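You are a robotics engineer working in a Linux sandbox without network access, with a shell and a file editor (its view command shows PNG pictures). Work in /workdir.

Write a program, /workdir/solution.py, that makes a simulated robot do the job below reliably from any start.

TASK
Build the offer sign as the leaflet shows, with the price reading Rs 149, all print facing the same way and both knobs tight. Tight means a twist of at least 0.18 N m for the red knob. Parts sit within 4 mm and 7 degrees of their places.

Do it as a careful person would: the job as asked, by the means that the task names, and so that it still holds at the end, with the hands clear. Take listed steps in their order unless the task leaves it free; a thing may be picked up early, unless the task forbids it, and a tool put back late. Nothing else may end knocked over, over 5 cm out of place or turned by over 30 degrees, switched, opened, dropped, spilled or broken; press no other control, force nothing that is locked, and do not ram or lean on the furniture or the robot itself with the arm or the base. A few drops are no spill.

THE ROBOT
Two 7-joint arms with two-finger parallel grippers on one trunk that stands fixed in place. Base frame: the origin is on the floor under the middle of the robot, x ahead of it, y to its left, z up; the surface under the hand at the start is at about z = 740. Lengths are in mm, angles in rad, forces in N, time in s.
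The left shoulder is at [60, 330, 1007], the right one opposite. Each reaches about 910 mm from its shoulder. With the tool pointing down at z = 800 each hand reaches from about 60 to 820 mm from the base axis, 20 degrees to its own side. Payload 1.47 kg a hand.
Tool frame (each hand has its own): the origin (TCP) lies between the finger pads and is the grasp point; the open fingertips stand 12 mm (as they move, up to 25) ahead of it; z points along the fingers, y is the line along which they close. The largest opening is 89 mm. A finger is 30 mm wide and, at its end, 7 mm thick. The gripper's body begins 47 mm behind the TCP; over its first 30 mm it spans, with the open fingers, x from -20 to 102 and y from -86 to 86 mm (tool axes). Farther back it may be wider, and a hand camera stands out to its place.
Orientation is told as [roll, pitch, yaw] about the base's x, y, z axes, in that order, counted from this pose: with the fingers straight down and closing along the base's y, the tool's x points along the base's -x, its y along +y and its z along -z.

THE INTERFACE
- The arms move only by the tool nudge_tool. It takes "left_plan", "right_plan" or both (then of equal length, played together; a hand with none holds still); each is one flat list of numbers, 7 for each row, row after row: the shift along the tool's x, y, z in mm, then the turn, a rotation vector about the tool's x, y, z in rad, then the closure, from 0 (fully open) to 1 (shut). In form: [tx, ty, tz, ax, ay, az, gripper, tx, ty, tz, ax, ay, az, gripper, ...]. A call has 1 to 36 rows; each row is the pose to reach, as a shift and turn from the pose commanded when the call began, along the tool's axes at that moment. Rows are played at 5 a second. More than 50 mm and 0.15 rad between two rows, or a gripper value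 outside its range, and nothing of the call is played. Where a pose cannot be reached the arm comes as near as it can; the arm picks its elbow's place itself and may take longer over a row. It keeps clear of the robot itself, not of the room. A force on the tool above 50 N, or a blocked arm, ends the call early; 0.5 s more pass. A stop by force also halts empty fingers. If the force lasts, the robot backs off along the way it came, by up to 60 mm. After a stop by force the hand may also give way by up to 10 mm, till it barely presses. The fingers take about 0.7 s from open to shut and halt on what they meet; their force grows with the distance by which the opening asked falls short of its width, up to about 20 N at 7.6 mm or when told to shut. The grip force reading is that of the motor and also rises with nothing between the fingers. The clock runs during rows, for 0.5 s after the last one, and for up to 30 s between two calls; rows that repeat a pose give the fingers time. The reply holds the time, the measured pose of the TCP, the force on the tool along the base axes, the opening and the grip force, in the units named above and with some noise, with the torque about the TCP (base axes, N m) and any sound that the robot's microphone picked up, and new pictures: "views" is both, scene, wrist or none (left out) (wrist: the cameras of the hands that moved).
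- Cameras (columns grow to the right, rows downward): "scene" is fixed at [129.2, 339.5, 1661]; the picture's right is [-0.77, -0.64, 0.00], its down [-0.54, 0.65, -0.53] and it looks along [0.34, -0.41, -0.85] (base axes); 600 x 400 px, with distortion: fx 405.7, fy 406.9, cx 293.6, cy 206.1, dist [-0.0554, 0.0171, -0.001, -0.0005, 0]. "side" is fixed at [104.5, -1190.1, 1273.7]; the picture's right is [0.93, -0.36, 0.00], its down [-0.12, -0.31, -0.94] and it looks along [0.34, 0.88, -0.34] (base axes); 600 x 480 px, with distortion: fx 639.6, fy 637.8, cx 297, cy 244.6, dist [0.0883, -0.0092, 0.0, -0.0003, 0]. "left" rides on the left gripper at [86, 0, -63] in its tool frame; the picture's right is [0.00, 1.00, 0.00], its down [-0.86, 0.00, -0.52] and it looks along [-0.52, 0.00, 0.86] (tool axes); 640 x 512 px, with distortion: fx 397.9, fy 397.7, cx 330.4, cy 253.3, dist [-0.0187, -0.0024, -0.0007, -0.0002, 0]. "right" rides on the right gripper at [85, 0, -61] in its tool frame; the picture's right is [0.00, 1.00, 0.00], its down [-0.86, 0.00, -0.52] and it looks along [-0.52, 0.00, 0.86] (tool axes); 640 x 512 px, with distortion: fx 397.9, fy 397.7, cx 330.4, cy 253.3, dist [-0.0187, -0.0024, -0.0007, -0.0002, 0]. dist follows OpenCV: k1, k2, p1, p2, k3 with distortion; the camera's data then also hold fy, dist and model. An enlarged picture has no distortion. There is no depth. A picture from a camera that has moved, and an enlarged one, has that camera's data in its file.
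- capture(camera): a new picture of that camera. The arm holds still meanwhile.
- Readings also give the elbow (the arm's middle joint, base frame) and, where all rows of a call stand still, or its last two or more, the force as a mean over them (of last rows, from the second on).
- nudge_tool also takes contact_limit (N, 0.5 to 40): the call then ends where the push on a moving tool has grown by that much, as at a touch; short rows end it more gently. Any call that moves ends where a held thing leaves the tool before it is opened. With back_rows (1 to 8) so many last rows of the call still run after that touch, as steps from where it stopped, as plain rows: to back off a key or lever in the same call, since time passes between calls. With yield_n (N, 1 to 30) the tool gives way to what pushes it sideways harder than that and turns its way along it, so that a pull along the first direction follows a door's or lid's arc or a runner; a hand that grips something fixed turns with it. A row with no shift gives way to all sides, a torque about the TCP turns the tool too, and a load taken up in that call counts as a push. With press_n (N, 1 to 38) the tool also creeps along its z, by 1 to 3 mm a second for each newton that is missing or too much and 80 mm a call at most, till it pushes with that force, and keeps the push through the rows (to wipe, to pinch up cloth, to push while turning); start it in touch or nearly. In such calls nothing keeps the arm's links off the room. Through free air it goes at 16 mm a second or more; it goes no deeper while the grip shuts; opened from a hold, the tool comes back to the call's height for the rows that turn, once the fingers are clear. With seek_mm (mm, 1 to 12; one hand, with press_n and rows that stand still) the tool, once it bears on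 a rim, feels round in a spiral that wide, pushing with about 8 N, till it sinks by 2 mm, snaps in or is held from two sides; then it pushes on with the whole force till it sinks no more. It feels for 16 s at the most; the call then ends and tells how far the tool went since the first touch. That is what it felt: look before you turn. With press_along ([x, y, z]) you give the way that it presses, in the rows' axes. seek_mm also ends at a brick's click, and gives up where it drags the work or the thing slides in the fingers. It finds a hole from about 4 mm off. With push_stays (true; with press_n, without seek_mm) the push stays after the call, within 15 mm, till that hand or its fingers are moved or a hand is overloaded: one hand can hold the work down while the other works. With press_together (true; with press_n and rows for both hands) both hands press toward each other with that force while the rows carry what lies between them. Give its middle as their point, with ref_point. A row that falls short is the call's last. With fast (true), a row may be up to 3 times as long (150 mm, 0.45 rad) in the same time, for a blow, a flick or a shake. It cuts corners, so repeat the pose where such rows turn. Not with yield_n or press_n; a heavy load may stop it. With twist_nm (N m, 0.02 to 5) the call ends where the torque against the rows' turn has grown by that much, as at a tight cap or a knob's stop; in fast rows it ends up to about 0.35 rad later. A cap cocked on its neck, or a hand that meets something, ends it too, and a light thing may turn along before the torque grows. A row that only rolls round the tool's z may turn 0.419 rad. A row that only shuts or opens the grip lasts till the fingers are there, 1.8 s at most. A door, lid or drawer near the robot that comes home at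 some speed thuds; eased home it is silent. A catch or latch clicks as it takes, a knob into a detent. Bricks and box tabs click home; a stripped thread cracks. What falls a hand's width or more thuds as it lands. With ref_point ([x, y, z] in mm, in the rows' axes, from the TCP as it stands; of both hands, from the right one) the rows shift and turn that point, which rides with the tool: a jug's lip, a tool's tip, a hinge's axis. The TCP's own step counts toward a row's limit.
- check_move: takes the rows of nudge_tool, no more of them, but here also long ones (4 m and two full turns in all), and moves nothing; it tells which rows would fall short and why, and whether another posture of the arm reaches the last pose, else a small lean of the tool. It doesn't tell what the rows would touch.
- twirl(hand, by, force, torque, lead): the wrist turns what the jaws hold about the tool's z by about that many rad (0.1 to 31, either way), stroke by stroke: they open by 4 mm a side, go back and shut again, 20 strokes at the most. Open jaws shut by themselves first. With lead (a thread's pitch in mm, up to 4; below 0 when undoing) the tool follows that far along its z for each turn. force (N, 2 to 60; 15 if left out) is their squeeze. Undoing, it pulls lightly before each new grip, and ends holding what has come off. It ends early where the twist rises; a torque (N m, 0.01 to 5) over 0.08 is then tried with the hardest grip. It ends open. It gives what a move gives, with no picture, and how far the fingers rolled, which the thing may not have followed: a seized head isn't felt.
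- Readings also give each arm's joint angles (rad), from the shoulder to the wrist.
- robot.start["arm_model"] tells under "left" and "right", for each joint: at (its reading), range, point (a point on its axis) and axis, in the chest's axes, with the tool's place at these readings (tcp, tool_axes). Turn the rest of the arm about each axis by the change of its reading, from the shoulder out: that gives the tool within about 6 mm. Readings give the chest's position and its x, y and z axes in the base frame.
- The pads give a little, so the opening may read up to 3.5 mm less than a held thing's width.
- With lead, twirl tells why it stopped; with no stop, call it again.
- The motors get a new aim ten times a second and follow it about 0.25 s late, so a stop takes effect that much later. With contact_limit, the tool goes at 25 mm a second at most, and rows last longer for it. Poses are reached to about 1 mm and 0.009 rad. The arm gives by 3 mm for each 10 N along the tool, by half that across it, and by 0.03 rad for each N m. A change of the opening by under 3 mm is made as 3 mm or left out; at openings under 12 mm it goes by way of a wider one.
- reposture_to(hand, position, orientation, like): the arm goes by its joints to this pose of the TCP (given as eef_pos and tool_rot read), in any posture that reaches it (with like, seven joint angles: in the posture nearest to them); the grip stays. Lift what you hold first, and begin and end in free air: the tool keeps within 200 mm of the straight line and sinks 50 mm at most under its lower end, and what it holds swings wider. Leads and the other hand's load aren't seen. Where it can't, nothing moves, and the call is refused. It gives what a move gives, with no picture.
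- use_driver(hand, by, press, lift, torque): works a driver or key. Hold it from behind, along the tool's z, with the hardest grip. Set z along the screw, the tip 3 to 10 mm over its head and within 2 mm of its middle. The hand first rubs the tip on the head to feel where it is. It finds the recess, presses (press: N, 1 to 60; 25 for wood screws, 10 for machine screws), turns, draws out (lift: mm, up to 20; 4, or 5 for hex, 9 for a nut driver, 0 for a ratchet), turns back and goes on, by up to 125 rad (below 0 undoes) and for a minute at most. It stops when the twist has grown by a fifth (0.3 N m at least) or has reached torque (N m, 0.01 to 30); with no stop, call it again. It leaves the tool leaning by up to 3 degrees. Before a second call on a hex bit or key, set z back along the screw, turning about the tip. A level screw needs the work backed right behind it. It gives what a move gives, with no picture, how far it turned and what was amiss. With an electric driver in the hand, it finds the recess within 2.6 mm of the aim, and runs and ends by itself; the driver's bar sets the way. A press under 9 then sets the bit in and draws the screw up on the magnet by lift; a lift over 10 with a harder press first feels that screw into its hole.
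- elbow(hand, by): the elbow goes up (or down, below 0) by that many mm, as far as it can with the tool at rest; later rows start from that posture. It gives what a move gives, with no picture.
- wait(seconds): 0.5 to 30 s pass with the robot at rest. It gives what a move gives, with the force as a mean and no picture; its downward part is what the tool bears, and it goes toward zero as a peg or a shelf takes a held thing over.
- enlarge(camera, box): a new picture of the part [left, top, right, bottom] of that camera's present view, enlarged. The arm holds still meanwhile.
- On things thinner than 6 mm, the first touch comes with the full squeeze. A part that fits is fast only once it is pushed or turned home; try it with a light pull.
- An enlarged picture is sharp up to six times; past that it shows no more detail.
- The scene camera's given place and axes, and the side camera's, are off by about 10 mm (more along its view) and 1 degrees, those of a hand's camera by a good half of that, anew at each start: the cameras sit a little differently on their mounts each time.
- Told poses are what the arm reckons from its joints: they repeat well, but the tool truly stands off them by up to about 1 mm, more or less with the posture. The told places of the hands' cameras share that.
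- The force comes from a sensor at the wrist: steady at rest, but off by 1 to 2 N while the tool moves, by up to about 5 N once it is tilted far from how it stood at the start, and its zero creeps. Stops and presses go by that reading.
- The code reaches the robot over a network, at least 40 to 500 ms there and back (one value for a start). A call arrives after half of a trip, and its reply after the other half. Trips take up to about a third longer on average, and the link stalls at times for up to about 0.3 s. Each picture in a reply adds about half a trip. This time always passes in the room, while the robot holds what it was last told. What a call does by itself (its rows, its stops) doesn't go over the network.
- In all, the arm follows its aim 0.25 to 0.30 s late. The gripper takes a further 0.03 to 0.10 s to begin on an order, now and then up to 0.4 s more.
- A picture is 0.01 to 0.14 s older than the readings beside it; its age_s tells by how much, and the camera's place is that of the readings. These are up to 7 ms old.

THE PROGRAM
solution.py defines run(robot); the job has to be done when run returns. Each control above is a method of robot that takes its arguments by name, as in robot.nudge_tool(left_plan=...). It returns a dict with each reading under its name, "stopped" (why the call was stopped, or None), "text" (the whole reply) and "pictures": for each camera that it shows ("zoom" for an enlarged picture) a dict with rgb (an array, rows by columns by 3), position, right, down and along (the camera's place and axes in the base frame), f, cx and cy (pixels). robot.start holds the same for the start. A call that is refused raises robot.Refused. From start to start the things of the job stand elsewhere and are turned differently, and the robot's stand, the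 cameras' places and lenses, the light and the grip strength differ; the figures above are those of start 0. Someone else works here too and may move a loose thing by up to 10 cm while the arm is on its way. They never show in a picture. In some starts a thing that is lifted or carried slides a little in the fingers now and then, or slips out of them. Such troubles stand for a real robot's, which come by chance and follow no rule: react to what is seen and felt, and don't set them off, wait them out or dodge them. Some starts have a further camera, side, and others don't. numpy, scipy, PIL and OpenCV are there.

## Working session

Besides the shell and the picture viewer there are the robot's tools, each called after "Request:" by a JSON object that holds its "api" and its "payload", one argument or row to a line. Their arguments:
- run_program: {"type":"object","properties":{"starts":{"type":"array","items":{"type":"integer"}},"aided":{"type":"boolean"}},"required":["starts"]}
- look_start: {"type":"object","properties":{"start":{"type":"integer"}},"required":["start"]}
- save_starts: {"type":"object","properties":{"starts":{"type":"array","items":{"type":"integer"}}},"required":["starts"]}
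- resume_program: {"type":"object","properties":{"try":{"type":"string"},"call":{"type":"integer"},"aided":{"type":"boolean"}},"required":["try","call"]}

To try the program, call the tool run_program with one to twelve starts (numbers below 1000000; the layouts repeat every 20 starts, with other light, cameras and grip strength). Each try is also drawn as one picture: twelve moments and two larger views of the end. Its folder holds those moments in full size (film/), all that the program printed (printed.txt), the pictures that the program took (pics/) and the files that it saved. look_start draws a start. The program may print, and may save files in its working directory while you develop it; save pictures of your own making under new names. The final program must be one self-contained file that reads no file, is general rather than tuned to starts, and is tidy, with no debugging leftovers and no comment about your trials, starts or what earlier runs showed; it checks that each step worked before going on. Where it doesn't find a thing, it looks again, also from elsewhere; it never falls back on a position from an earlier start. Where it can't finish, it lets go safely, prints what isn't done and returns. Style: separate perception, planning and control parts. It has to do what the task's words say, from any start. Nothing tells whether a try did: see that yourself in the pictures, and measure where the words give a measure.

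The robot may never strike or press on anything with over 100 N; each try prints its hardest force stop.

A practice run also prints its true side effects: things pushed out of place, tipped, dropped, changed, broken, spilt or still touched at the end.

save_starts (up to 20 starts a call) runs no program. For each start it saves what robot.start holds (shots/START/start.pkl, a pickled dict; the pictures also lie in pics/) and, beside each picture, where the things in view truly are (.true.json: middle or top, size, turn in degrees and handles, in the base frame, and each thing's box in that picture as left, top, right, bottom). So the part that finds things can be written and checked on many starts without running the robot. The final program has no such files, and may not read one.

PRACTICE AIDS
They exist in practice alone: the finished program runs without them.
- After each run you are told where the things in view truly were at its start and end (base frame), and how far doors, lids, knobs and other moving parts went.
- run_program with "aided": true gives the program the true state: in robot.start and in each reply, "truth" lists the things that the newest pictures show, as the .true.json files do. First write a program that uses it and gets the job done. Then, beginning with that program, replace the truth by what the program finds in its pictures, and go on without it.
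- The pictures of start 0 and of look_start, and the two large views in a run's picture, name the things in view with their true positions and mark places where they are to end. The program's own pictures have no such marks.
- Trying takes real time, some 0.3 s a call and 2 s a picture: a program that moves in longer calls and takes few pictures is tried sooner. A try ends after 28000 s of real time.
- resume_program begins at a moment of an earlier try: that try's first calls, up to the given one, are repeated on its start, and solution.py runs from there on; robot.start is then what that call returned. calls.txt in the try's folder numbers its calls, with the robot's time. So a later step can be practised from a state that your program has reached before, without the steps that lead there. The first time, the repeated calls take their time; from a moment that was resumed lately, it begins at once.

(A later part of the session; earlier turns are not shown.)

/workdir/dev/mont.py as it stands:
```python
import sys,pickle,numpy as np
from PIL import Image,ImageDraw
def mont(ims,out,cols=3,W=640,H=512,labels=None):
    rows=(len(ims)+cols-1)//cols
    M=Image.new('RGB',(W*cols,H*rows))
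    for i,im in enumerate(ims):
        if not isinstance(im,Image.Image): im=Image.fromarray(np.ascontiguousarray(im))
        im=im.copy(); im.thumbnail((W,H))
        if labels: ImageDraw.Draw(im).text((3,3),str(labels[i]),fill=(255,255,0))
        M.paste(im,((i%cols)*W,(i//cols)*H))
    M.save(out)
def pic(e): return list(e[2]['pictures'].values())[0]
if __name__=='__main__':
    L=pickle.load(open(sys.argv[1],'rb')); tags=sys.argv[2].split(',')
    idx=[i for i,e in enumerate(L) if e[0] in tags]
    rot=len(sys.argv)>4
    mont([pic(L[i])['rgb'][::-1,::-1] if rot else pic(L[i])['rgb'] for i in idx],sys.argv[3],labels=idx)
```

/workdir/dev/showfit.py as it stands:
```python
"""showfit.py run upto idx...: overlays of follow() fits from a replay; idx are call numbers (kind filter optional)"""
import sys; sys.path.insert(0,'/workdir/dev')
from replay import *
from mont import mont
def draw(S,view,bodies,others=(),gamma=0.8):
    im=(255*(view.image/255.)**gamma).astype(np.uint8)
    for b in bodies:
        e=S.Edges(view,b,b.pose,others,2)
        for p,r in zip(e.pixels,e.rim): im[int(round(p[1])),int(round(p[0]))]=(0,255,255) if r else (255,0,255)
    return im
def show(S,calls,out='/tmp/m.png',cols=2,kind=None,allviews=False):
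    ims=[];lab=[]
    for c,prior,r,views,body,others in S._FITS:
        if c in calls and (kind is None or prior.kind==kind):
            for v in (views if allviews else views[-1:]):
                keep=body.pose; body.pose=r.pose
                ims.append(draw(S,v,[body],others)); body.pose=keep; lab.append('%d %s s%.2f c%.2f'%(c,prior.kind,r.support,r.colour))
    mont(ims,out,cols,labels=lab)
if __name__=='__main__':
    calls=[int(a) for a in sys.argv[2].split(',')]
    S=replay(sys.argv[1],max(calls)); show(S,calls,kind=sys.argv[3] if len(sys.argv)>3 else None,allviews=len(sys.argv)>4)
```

```bash
cd /workdir; awk '$1>215 && $1<800' runs/021_start0/trace.txt | cut -c1-170 | grep -v "study\|follow foot" | awk 'NR<=150'
```

```text
  216 #107 p29   = set_fingers 46 -> 46.4 0.1N
  216 #107 p29  confirm price rail@[440.4, -48.6, 814.6] y-147 l0
  221 #111 p31   follow price rail s0.95 c1.00 [0.99 0.95] [233 354] d [-0.4  0.4  0.4] [-0.5 -0.2  0.1]
  221 #111 p31 install Rs price rail [-59.7,0,6]
  221 #111 p31  read block@[425.2, -319.2, 780.8] y90 l0
  221 #111 p31   park left
  230 #114 p32  pick Rs@[425.3, -318.8, 780.9] y-89 l0 G([0, 0, 66] a[0.0, 0.0, -1.0] w20)
  236 #116 p33   follow Rs s0.87 c1.00 [0.88 0.9  0.95 0.89] [91 91 55 49] d [ 0.2  0.2 -0.1] [-0.2 -0.2  0.2]
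  242 #119 p33   = set_fingers 0 -> 20.1 19.6N
  244 #121 p34   follow Rs s0.75 c1.00 [0.97] [35] d [ 0.7  0.1 -0.2] [-0.3 -0.3  0.1]
  244 #121 p34  insert price rail@[440.2, -48.6, 814.6] y-147 l0 [-59.7, 0.0, 6.0]
  248 #123 p35   follow Rs s0.71 c1.00 [0.87] [42] d [ 0.   0.6 -0. ] [-0.3 -0.2  0.6]
  248 #123 p35   follow price rail s0.87 c1.00 [0.97] [79] d [0.1 0.  0. ] [-0.  0. -0.]
  254 #126 p36   follow Rs s0.68 c1.00 [0.89] [32] d [0.6 0.2 0.2] [ 0.3 -0.   0.1]
  254 #126 p36   follow price rail s0.83 c1.00 [0.92] [96] d [-0.1 -0.1  0.1] [-0.  -0.  -0.1]
  257 #128 p36   = wrench [-0.1, -0.2, -0.3, 0.03, -0.01, 0.01] at [487.9, -15.0, 895.6] w20.1
  259 #130 p36   = wrench [0.2, 0.0, 0.0, 0.0, 0.05, 0.01] at [487.6, -15.5, 885.0] w20.1
  262 #132 p36   = set_fingers 44 -> 44.0 0.2N
  262 #132 p36  confirm Rs@[488.9, -15.6, 845.7] y-147 l0
  267 #136 p38   follow Rs s0.87 c1.00 [1.   0.96] [40 43] d [ 0.9  0.4 -0.1] [-0.1 -0.5  1.1]
  267 #136 p38 install 1 price rail [-18.6,0,6]
  267 #136 p38  pick 1@[499.6, -243.2, 781.8] y-90 l0 G([0, 0, 66] a[0.0, 0.0, -1.0] w20)
  270 #138 p39   follow 1 s0.84 c1.00 [0.91 0.81 0.96] [72 61 44] d [-0.4 -0.1 -1.3] [-0.5 -0.   1. ]
  276 #141 p39   = set_fingers 0 -> 20.1 20.0N
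  277 #143 p40   follow 1 s0.63 c1.00 [0.89] [25] d [-0.3  0.2 -0.5] [-0.2  2.2  0.1]
  277 #143 p40  insert price rail@[438.7, -47.8, 814.7] y-147 l0 [-18.6, 0.0, 6.0]
  280 #145 p41   follow 1 s0.62 c1.00 [0.81] [35] d [-1.3  0.6 -0.2] [-0.4 -0.8  0.3]
  280 #145 p41   follow price rail s0.86 c1.00 [1.] [64] d [0.2 0.3 0. ] [-0.   0.   0.1]
  285 #148 p42   follow 1 s0.46 c1.00 [0.72] [17] d [0.4 0.3 0.8] [0.  0.2 0.1]
  285 #148 p42   follow price rail s0.76 c1.00 [0.89] [60] d [-0.1 -0.   0. ] [-0.   0.  -0.1]
  288 #150 p42   = wrench [-0.2, 0.1, 0.0, -0.01, -0.02, 0.0] at [456.3, -36.2, 895.4] w20.1
  291 #152 p42   = wrench [0.2, -0.3, -0.1, 0.04, 0.03, 0.0] at [456.1, -36.6, 884.7] w20.1
  293 #154 p42   = set_fingers 44 -> 44.0 0.0N
  293 #154 p42  confirm 1@[454.7, -38.2, 845.8] y-147 l0
  298 #158 p44   follow 1 s0.70 c0.87 [1.   0.95] [20 29] d [-0.1  0.4 -0.1] [-0.3 -0.4  0.2]
  298 #158 p44 install 4 price rail [19.4,0,6]
  298 #158 p44  pick 4@[501.3, -386.8, 781.0] y-89 l0 G([0, 0, 66] a[0.0, 0.0, -1.0] w20)
  302 #160 p45   follow 4 s0.64 c1.00 [0.48 0.75 0.69 0.84] [69 65 50 47] d [-0.   0.6 -0.2] [ 0.1 -0.3  0. ]
  308 #163 p45   = set_fingers 0 -> 20.1 19.9N
  310 #165 p46   follow 4 s0.68 c1.00 [0.88] [33] d [ 0.8  0.1 -0.2] [-0.2 -0.5  0. ]
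  310 #165 p46  insert price rail@[438.9, -48.2, 814.8] y-147 l0 [19.4, 0.0, 6.0]
  314 #167 p47   follow 4 s0.38 c1.00 [0.49] [33] d [0.2 0.3 0. ] [ 0.  -0.   0.2]
  314 #167 p47   follow price rail s0.71 c1.00 [1.] [25] d [-0.1  0.1 -0. ] [-0. -0. -0.]
  320 #170 p48   follow 4 s0.49 c1.00 [0.78] [17] d [-0.3 -0.  -0.2] [ 0. -0. -0.]
  320 #170 p48   follow price rail s0.00 c1.00 [0.] [0] d [ 0.  0. -0.] [-0. -0.  0.]
  323 #172 p48   = wrench [-0.1, -0.3, 0.1, 0.05, -0.01, 0.0] at [422.3, -58.0, 895.5] w20.1
  326 #174 p48   = wrench [-0.1, 0.3, 0.1, -0.02, 0.01, 0.0] at [422.4, -58.7, 885.0] w20.1
  328 #176 p48   = set_fingers 44 -> 44.0 0.1N
  328 #176 p48  confirm 4@[422.6, -58.9, 845.8] y-147 l0
  333 #180 p50   follow 4 s0.72 c0.88 [0.98 0.95] [23 30] d [-0.2  0.7 -0.3] [-0.3 -0.6  0.2]
  333 #180 p50 install 9 price rail [61.9,0,6]
  333 #180 p50  pick 9@[424.3, -243.8, 781.4] y-89 l0 G([0, 0, 66] a[0.0, 0.0, -1.0] w20)
  336 #182 p51   follow 9 s0.82 c1.00 [0.88 0.71 1.   0.87] [82 81 56 47] d [-0.   0.  -0.2] [-0.2 -0.1  0.4]
  343 #185 p51   = set_fingers 0 -> 20.1 19.9N
  344 #187 p52   follow 9 s0.74 c1.00 [0.97] [33] d [ 0.4  0.1 -0.2] [-0.1 -0.4  0.1]
  344 #187 p52  insert price rail@[439.1, -48.1, 814.8] y-147 l0 [61.9, 0.0, 6.0]
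  348 #189 p53   follow 9 s0.57 c1.00 [0.72] [40] d [-1.7  0.6  0.4] [-0.3  2.1  0.4]
  348 #189 p53   follow price rail s0.70 c1.00 [1.] [23] d [0.1 0.1 0. ] [-0.  -0.   0.1]
  354 #192 p54   follow 9 s0.54 c1.00 [0.77] [23] d [0.8 0.2 0. ] [ 0.1  0.5 -0. ]
  354 #192 p54   follow price rail s0.00 c1.00 [0.] [0] d [ 0.  0. -0.] [-0. -0.  0.]
  357 #194 p54   = wrench [0.2, 0.1, 0.0, -0.02, 0.03, 0.0] at [388.1, -80.4, 895.6] w20.1
  359 #196 p54   = wrench [0.2, 0.0, -0.1, 0.02, -0.01, 0.01] at [387.5, -80.5, 885.1] w20.1
  362 #198 p54   = set_fingers 44 -> 44.0 0.1N
  362 #198 p54  confirm 9@[387.3, -81.7, 845.8] y-147 l0
  367 #202 p56   follow 9 s0.71 c0.90 [0.95 0.92] [24 32] d [ 0.7 -0.3 -0.3] [-0.1 -0.6  0.4]
  367 #202 p56 install top rail foot [0,0,147]
  367 #202 p56  park right
  371 #203 p56  pick top rail@[437.5, 250.1, 768.2] y2 l0 G([0, 0, 37] a[0.0, 0.0, -1.0] w10)
  374 #205 p57   follow top rail s0.83 c1.00 [0.87 0.67 0.75 0.96] [313 222 242 343] d [0.1 0.  0.2] [0.1 0.1 0. ]
  381 #208 p57   = set_fingers 0 -> 9.5 20.0N
  382 #210 p58   follow top rail s0.72 c1.00 [0.75] [254] d [0.5 0.5 0. ] [-0.1 -0.8  0.4]
  382 #210 p58  insert foot@[438.7, -47.9, 757.0] y-147 l0 [0.0, 0.0, 147.0]
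  390 #213 p59   follow top rail s0.32 c1.00 [0.33] [276] d [-0.3  0.3 -0.7] [-0.8  1.2 -0.2]
  393 #215 p59   = wrench [-0.9, -0.4, -0.4, 0.08, -0.13, 0.02] at [441.0, -48.1, 951.4] w9.5
  396 #217 p59   = wrench [-1.0, 0.2, 7.3, 0.21, -0.29, 0.02] at [442.0, -50.0, 945.8] w9.5
  397 #219 p60   follow top rail s0.37 c1.00 [0.38] [262] d [-0.5  0.2  0.7] [ 0.9 -1.7 -0.2]
  400 #221 p60   = wrench [-0.8, -0.2, -0.3, 0.02, -0.09, 0.01] at [442.2, -50.6, 952.1] w9.5
  403 #223 p60   = wrench [-1.0, -0.1, 6.2, 0.21, -0.33, 0.03] at [443.1, -51.7, 945.7] w9.5
  404 #225 p61   follow top rail s0.39 c1.00 [0.4] [268] d [-0.2  0.4  0.4] [ 0.9 -1.  -0.1]
  407 #227 p61   = wrench [-0.9, -0.1, -0.5, 0.02, -0.11, 0.01] at [442.1, -49.7, 952.4] w9.5
  410 #229 p61   = wrench [-0.8, -0.1, 0.2, 0.01, -0.02, 0.01] at [441.8, -49.2, 942.7] w9.5
  411 #230 p61   >> nudge_tool {'contact_limit': 8} stopped in row 3 (left hand): the force on the tool changed by as much as was asked; the commanded pose now lies on th
  412 #231 p61   = set_fingers 30 -> 29.9 0.0N
  412 #231 p61  confirm top rail@[440.4, -48.4, 900.0] y-147 l0
  417 #235 p63   follow top rail s0.87 c1.00 [0.88 0.89] [369 441] d [-1.   1.7 10.6] [-0.4 -5.9  0.5]
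  417 #235 p63   !! Setback the top rail isn't seated
  417 #235 p63 recover
  419 #236 p63  = set_fingers 88 -> 88.4 0.1N
  421 #237 p63 install top rail foot [0,0,147]
  421 #237 p63  park left
  424 #238 p63  pick top rail@[441.3, -49.0, 910.6] y-146 l5 G([0, 0, 37] a[0.0, 0.0, -1.0] w10)
  431 #242 p65   follow top rail s0.84 c1.00 [0.9  0.81] [297 359] d [ 0.4 -0.9  0.2] [ 0.5 -0.3  0. ]
  437 #245 p65   = set_fingers 0 -> 10.0 20.1N
  439 #247 p66   follow top rail s0.67 c1.00 [0.72] [146] d [-0.1  0.6 -0.6] [ 0.6 -0.   0.1]
  439 #247 p66  insert foot@[439.5, -48.2, 757.0] y-147 l0 [0.0, 0.0, 147.0]
  440 #249 p67   follow top rail s0.70 c1.00 [0.74] [146] d [ 0.1  0.3 -0. ] [ 0.4 -0.3  0. ]
  443 #251 p67   = wrench [-0.5, 0.2, -0.8, -0.03, -0.08, 0.01] at [438.0, -46.2, 951.0] w10.0
  446 #253 p67   = wrench [0.0, 0.1, -0.6, -0.02, -0.01, 0.01] at [437.3, -47.0, 941.7] w9.5
  449 #255 p67   = set_fingers 30 -> 29.9 0.1N
  449 #255 p67  confirm top rail@[438.2, -47.8, 900.0] y-147 l0
  454 #259 p69   follow top rail s0.81 c1.00 [0.86 0.77] [360 293] d [0.4 0.1 0.1] [-0.3 -0.1  0.1]
  454 #259 p69 install knob top rail [-100.0,0,16.2]
  454 #259 p69  pick knob@[367.6, -276.9, 754.1] y1 l0 G([0, 0, 32] a[0.0, 0.0, -1.0] w27)
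  460 #262 p70   follow knob s0.89 c1.00 [0.96 0.92 0.89 0.94] [40 38 40 75] d [-0.3 -0.2 -0.4] [ 0.1  0.1 -0.1]
  466 #265 p70   = set_fingers 0 -> 28.1 19.7N
  468 #267 p71   follow knob s0.76 c1.00 [0.88] [61] d [0.1 0.8 0. ] [-0.1  0.2  0. ]
  468 #267 p71  insert top rail@[437.9, -48.0, 900.0] y-147 l0 [-100.0, 0.0, 16.2]
  472 #269 p72   follow knob s0.80 c1.00 [0.92] [62] d [ 0.   0.3 -0.9] [ 0.  -0.3  0. ]
  472 #269 p72   follow top rail s0.84 c1.00 [0.87] [238] d [-0.1  0.3  0. ] [-0.1 -0.   0. ]
  475 #271 p72   = wrench [0.0, 0.4, -0.5, -0.06, -0.01, 0.01] at [521.6, 7.5, 945.5] w28.1
  478 #273 p72   = wrench [-0.4, 0.2, 0.0, -0.07, -0.03, 0.02] at [522.2, 7.1, 934.6] w28.1
  479 #274 p72   = set_fingers 45 -> 45.2 0.1N
  479 #274 p72  confirm knob@[521.9, 6.3, 911.2] y33 l0
  484 #278 p74   follow knob s0.86 c1.00 [0.94 0.91] [75 50] d [ 0.5  0.2 -0.7] [0.  0.2 0.3]
  484 #278 p74 tighten knob@[521.9, 6.2, 911.2] y32 l0 top rail@[438.0, -48.2, 900.0] y-147 l0
  491 #281 p74  = wrench [-0.1, -0.1, -0.3, 0.0, -0.04, 0.02] at [528.1, 11.3, 931.1] w37.6
  691 #343 p74  >> nudge_tool {'twist_nm': 0.13} stopped in row 4 (right hand): the torque grew by the amount asked; the commanded pose is now the measured one
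  692 #344 p74  = wrench [-0.3, 0.3, 0.2, 0.1, -0.06, -0.09] at [528.2, 12.7, 930.6] w26.9
  696 #346 p74  >> nudge_tool {'twist_nm': 0.13} stopped in row 3 (right hand): the torque grew by the amount asked; the commanded pose is now the measured one
  697 #347 p74  = wrench [-0.5, 0.4, 0.0, -0.04, 0.08, -0.12] at [527.5, 12.1, 930.5] w26.4
  700 #349 p74  >> nudge_tool {'twist_nm': 0.13} stopped in row 3 (right hand): the torque grew by the amount asked; the commanded pose is now the measured one
  701 #350 p74  = wrench [0.4, 0.5, 0.2, -0.04, 0.0, -0.09] at [528.2, 11.3, 930.5] w26.4
  704 #352 p74  >> nudge_tool {'twist_nm': 0.13} stopped in row 3 (right hand): the torque grew by the amount asked; the commanded pose is now the measured one
  705 #353 p74  = wrench [-0.4, 0.1, 0.1, 0.03, 0.0, -0.08] at [528.1, 11.3, 930.4] w26.9
  708 #355 p74  >> nudge_tool {'twist_nm': 0.13} stopped in row 2 (right hand): the torque grew by the amount asked; the commanded pose is now the measured one
  710 #356 p74  = wrench [0.6, 1.0, 0.2, 0.05, 0.0, -0.1] at [528.5, 10.8, 930.6] w26.4
  714 #358 p74  >> nudge_tool {'twist_nm': 0.13} stopped in row 2 (right hand): the torque grew by the amount asked; the commanded pose is now the measured one
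  715 #359 p74  = wrench [0.0, -0.3, 0.3, 0.0, -0.02, 0.0] at [525.3, 13.1, 930.7] w26.9
  718 #361 p74  >> nudge_tool {'twist_nm': 0.13} stopped in row 2 (right hand): the torque grew by the amount asked; the commanded pose is now the measured one
  719 #362 p74  = wrench [0.2, -0.8, 0.1, -0.02, 0.0, 0.02] at [525.2, 13.7, 930.9] w27.2
  722 #364 p74  >> nudge_tool {'twist_nm': 0.13} stopped in row 3 (right hand): the torque grew by the amount asked; the commanded pose is now the measured one
  723 #365 p74  = wrench [0.5, 0.3, -0.1, 0.06, 0.03, -0.02] at [526.0, 13.2, 930.9] w27.5
  726 #367 p74  >> nudge_tool {'twist_nm': 0.13} stopped in row 3 (right hand): the torque grew by the amount asked; the commanded pose is now the measured one
  728 #368 p74  = wrench [0.0, -0.2, 0.1, 0.05, 0.03, -0.04] at [526.3, 12.8, 930.9] w27.5
  731 #370 p74  >> nudge_tool {'twist_nm': 0.13} stopped in row 3 (right hand): the torque grew by the amount asked; the commanded pose is now the measured one
  732 #371 p74  = wrench [-0.1, 0.1, 0.1, -0.02, 0.0, -0.09] at [526.7, 12.5, 930.6] w28.1
  735 #373 p74  >> nudge_tool {'twist_nm': 0.13} stopped in row 3 (right hand): the torque grew by the amount asked; the commanded pose is now the measured one
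  736 #374 p74  = wrench [-0.3, 0.3, 0.0, 0.02, 0.01, -0.12] at [527.3, 12.2, 930.5] w28.1
  739 #376 p74  >> nudge_tool {'twist_nm': 0.13} stopped in row 3 (right hand): the torque grew by the amount asked; the commanded pose is now the measured one
  740 #377 p74  = wrench [-0.3, 0.7, 0.1, 0.06, 0.04, -0.17] at [527.7, 11.6, 930.4] w27.2
  744 #379 p74  >> nudge_tool {'twist_nm': 0.13} stopped in row 3 (right hand): the torque grew by the amount asked; the commanded pose is now the measured one
  745 #380 p74  = wrench [0.0, -0.2, 0.2, -0.01, 0.03, 0.0] at [528.8, 10.0, 930.3] w26.9
  749 #382 p74  >> nudge_tool {'twist_nm': 0.13} stopped in row 2 (right hand): the torque grew by the amount asked; the commanded pose is now the measured one
  750 #383 p74  = wrench [0.2, -0.7, 0.4, -0.02, -0.01, 0.01] at [525.5, 13.8, 930.5] w26.9
  753 #385 p74  >> nudge_tool {'twist_nm': 0.13} stopped in row 2 (right hand): the torque grew by the amount asked; the commanded pose is now the measured one
  754 #386 p74  = wrench [0.0, -0.6, 0.2, 0.1, 0.05, 0.0] at [525.8, 13.5, 930.5] w27.2
  758 #388 p74  >> nudge_tool {'twist_nm': 0.13} stopped in row 2 (right hand): the torque grew by the amount asked; the commanded pose is now the measured one
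  759 #389 p74  = wrench [-0.1, 0.0, 0.1, 0.05, 0.04, -0.04] at [526.2, 13.1, 930.5] w27.5
  762 #391 p74  >> nudge_tool {'twist_nm': 0.13} stopped in row 2 (right hand): the torque grew by the amount asked; the commanded pose is now the measured one
  763 #392 p74  = wrench [0.2, -0.2, -0.1, 0.03, 0.01, -0.06] at [526.5, 12.6, 930.4] w28.1
```

View /workdir/runs/021_start0/film.png

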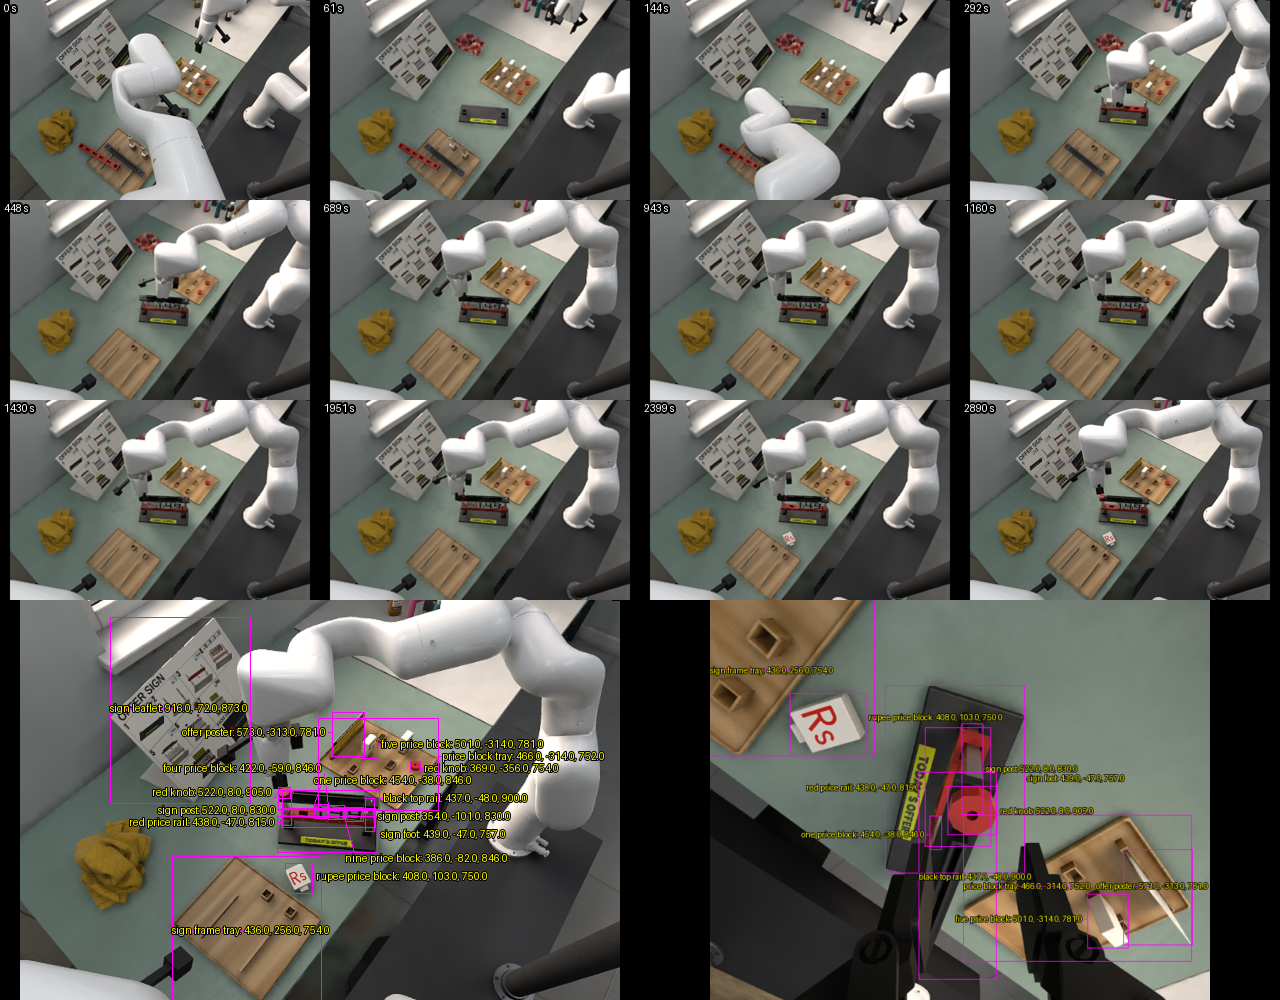

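```bash
cd /workdir; export OMP_NUM_THREADS=1; python dev/showfit.py 021_start0 210,213,219,235,249,259 "top rail" | tail -3; grep -l -i "twist" runs/0*/solution.py | head -20
```

```text
417s confirm !! the top rail isn't seated
runs/014_start0/solution.py
runs/020_start0/solution.py
runs/020_start5/solution.py
runs/021_start0/solution.py
runs/021_start10/solution.py
runs/021_start2/solution.py
runs/021_start5/solution.py
```

View /tmp/m.png

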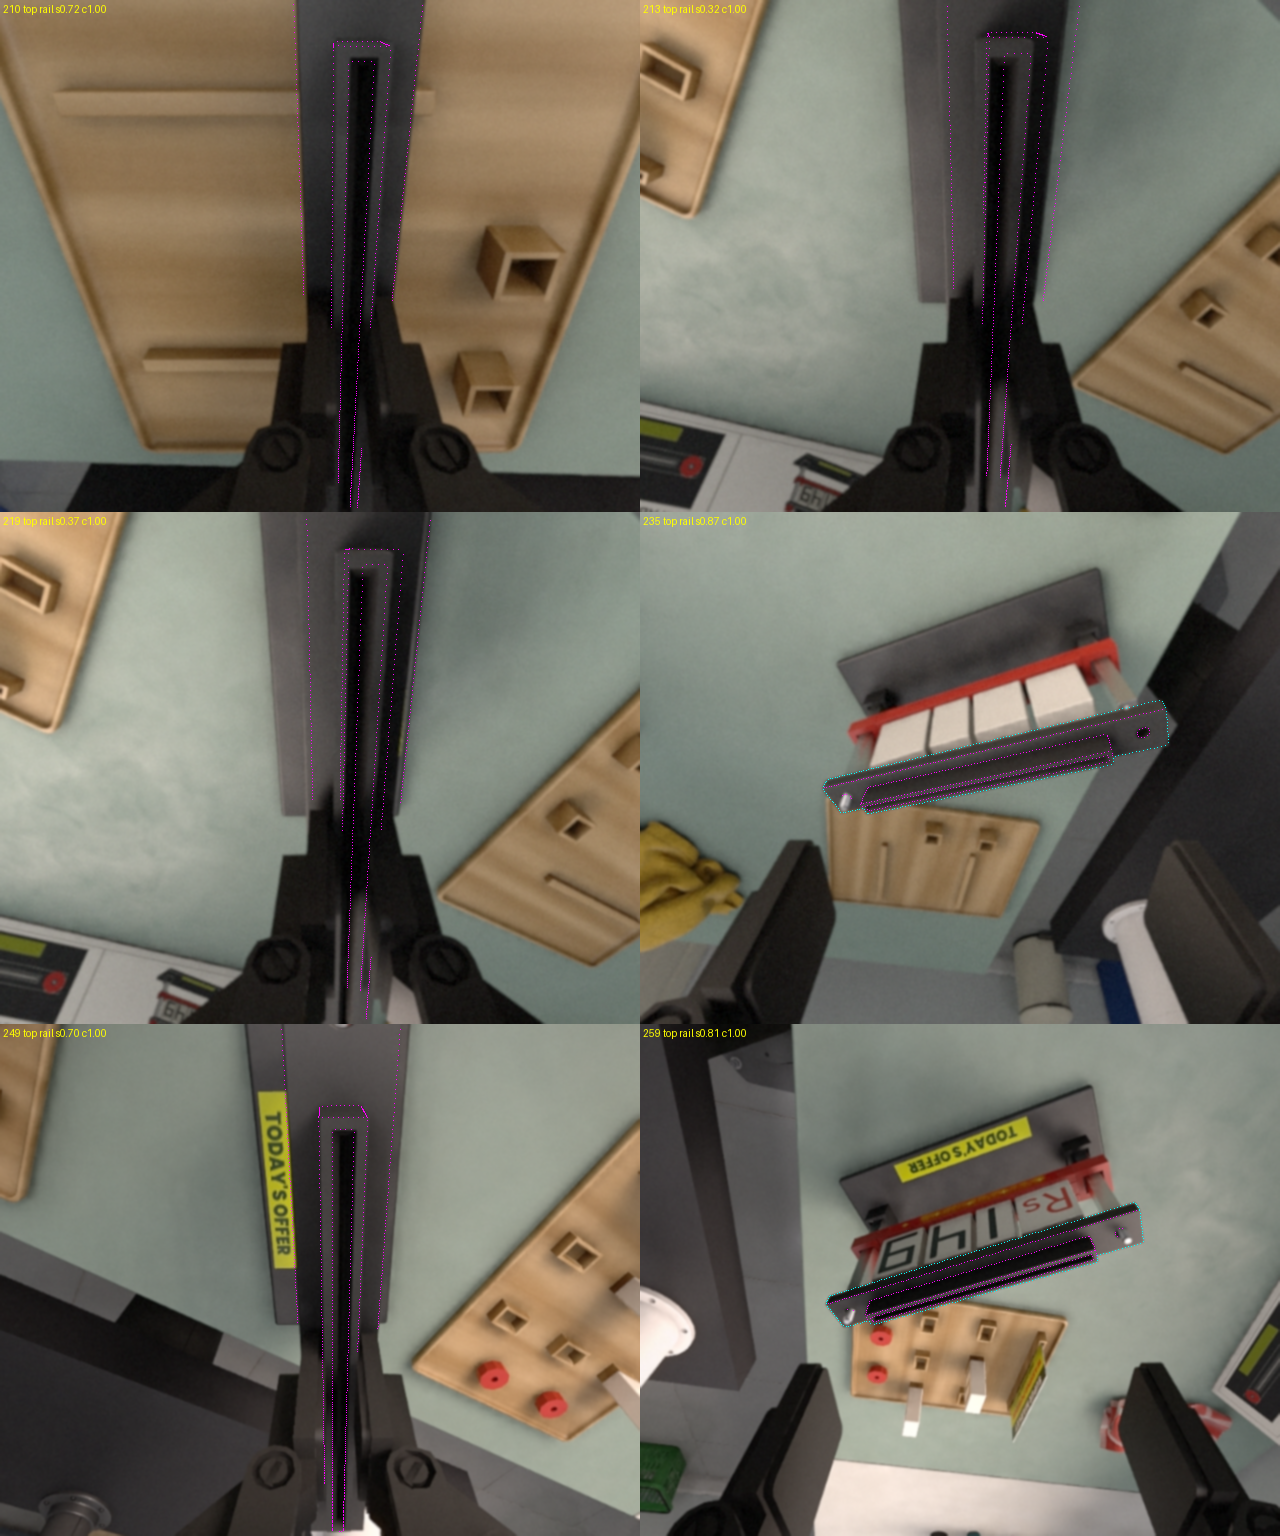

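```bash
cd /workdir; ls runs | tr '\n' ' '; echo; grep -n -i -B12 -A14 "twist" runs/014_start0/solution.py | cut -c1-200 | head -70; tail -45 runs/014_start0/printed.txt | cut -c1-220
```

```text
002_start0 003_start0 004_start0 005_start0 006_start0 007_start0 008_start0 009_start0 010_start0 011_start0 012_start0 013_start0 014_start0 015_start0 016_start0 017_start1 018_start21 018_start22 019_start25 019_start26 019_start27 019_start28 019_start30 019_start31 019_start32 019_start33 019_start34 019_start35 019_start37 019_start39 020_start0 020_start5 021_start0 021_start10 021_start2 021_start5 
7-    h='right'
8-    F=pose([439.2,-47.6,739.8],turn(EZ,-147.1))
9-    def P(z,a=0): return F@pose([100.4,-0.8,z],turn(EZ,-a))@D([8,0,tip(27)],0)
10-    def z(): zoom_at(b,'left',apply(F,[100,0,168]),90,'a')
11-    def feel():
12-        r=b.up(robot.wait(seconds=0.5)); return np.r_[r[h+'_wrist_force'],r[h+'_wrist_torque']]
13-    b.go(h,w=34,hold=2); z(); H=169.
14-    b.go(h,P(H)); f0=feel()
15-    for i in range(34):
16-        with contextlib.redirect_stdout(io.StringIO()):
17-            b.go(h,*[P(H,a) for a in np.linspace(36 if i else 0,-36,10)[1:]],w=34,astep=0.149)
18-            b.go(h,w=0,hold=2); w0=b.last[h+'_gripper_width']
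19:            r=b.go(h,*[P(H,a) for a in np.linspace(-36,36,10)[1:]],astep=0.149,twist_nm=0.25,hold=2)
20-            f=np.r_[r[h+'_wrist_force'],r[h+'_wrist_torque']]-f0
21-            st=r['stopped']; w1=r[h+'_gripper_width']
22-            b.go(h,w=34,hold=1)
23-            if i%5==4 or st: z()
24-        print(i,w0,w1,np.round(f,2),r['clock'],st,r.get('heard'))
25-        if st: break
26-        H=max(166.5,H-0.15)
27-    b.go(h,hold=1)
28-    b.save()
r [ 354.1 -102.   937.2] e [0.  0.  0.1] [ 0.     0.    -0.009] F [0.0, 0.0, -0.1] M [0.0, 0.01, 0.0] w 34.0 0.1 q7 0.195 t 293.6/2.1 
zoom 1 a [277. 211. 385. 297.] 5.88 times; it has an f, cx and cy of its own
r [ 347.8 -105.8  933.9] e [-0.4  0.  -0.4] [ 0.001 -0.005 -0.007] F [0.3, 0.3, 0.0] M [-0.03, 0.05, 0.0] w 34.0 0.0 q7 0.213 t 294.8/0.7 
0 26.4 26.4 [-0.7   0.8   0.2   0.11 -0.09  0.02] 303.1 None None
1 26.4 26.4 [-0.7   1.4  -0.3   0.15  0.04  0.02] 311.6 None None
2 26.9 26.9 [-0.6   0.7   0.    0.12  0.01  0.01] 319.9 None None
3 26.9 26.9 [-0.5  -0.1  -0.2   0.1  -0.04  0.02] 328.3 None None
4 26.9 26.9 [-0.4   0.6   0.1   0.06 -0.04  0.02] 336.6 None None
5 26.9 26.9 [-0.4   0.6   0.3   0.08  0.04  0.01] 345.3 None None
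6 26.9 26.9 [ 0.2   1.1   0.    0.18 -0.19  0.02] 353.8 None None
7 26.9 26.9 [-0.1   0.3  -0.3   0.07 -0.05  0.02] 362.2 None None
8 26.9 26.9 [-0.7   1.3  -0.1   0.23  0.06  0.04] 370.6 None None
9 26.9 26.9 [-0.2   0.6  -0.2   0.09 -0.06  0.03] 378.9 None None
10 26.9 26.9 [-0.3   0.4  -0.2   0.03 -0.05  0.03] 387.5 None None
11 26.9 26.9 [ 0.1   0.4  -0.2   0.07 -0.12  0.03] 395.9 None None
12 26.9 26.9 [-0.3   1.1   0.2   0.15 -0.02  0.03] 404.8 None None
13 26.9 26.9 [-0.3   1.3  -0.2   0.18 -0.06  0.03] 413.1 None None
14 26.9 26.9 [-0.3   0.6   0.    0.11 -0.15  0.02] 421.5 None None
15 26.9 26.9 [-0.1   0.5  -0.1   0.06 -0.15  0.03] 430.1 None None
16 26.9 26.9 [-0.1   0.3  -0.2   0.04 -0.07  0.02] 438.4 None None
17 26.9 26.9 [-0.7   0.7   0.    0.16 -0.13  0.04] 446.8 None None
18 26.9 26.9 [ 0.3   0.6  -0.3   0.03 -0.11  0.03] 455.1 None None
19 26.9 26.9 [ 0.6   1.   -0.1   0.14 -0.18  0.03] 463.5 None None
20 26.9 26.9 [-0.4   0.1  -0.2   0.02 -0.15  0.05] 472.1 None None
21 26.9 26.9 [ 0.    0.5   0.1   0.05 -0.05  0.04] 480.6 None None
22 26.9 26.9 [ 0.1   0.5   0.    0.1  -0.09  0.04] 488.9 None None
23 26.9 26.9 [ 0.4   0.2   0.1   0.1  -0.11  0.04] 497.2 None None
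24 26.9 26.9 [-0.1   0.5   0.2   0.03 -0.18  0.04] 505.6 None None
25 26.9 26.9 [ 0.6   0.7   0.    0.15 -0.12  0.05] 514.2 None None
26 26.9 26.9 [-0.1   1.    0.1   0.21 -0.15  0.05] 523.1 None None
27 26.9 26.9 [-0.2   1.2  -0.2   0.19 -0.1   0.05] 532.3 None None
28 26.9 26.9 [ 0.2   0.6   0.    0.07 -0.15  0.04] 540.7 None None
29 26.9 26.9 [ 0.8   1.3  -0.2   0.19 -0.13  0.11] 549.0 None None
30 26.9 26.9 [ 0.    0.1   0.    0.04 -0.05  0.02] 556.2 stopped in row 3 (right hand): the torque grew by the amount asked; the commanded pose is now the measured one None
r [ 348.9 -108.2  931.3] e [-0.1  0.1  0. ] [0. 0. 0.] F [0.0, -0.1, -0.1] M [0.01, -0.01, 0.02] w 34.0 0.1 q7 -0.119 t 559.0/0.8 
```

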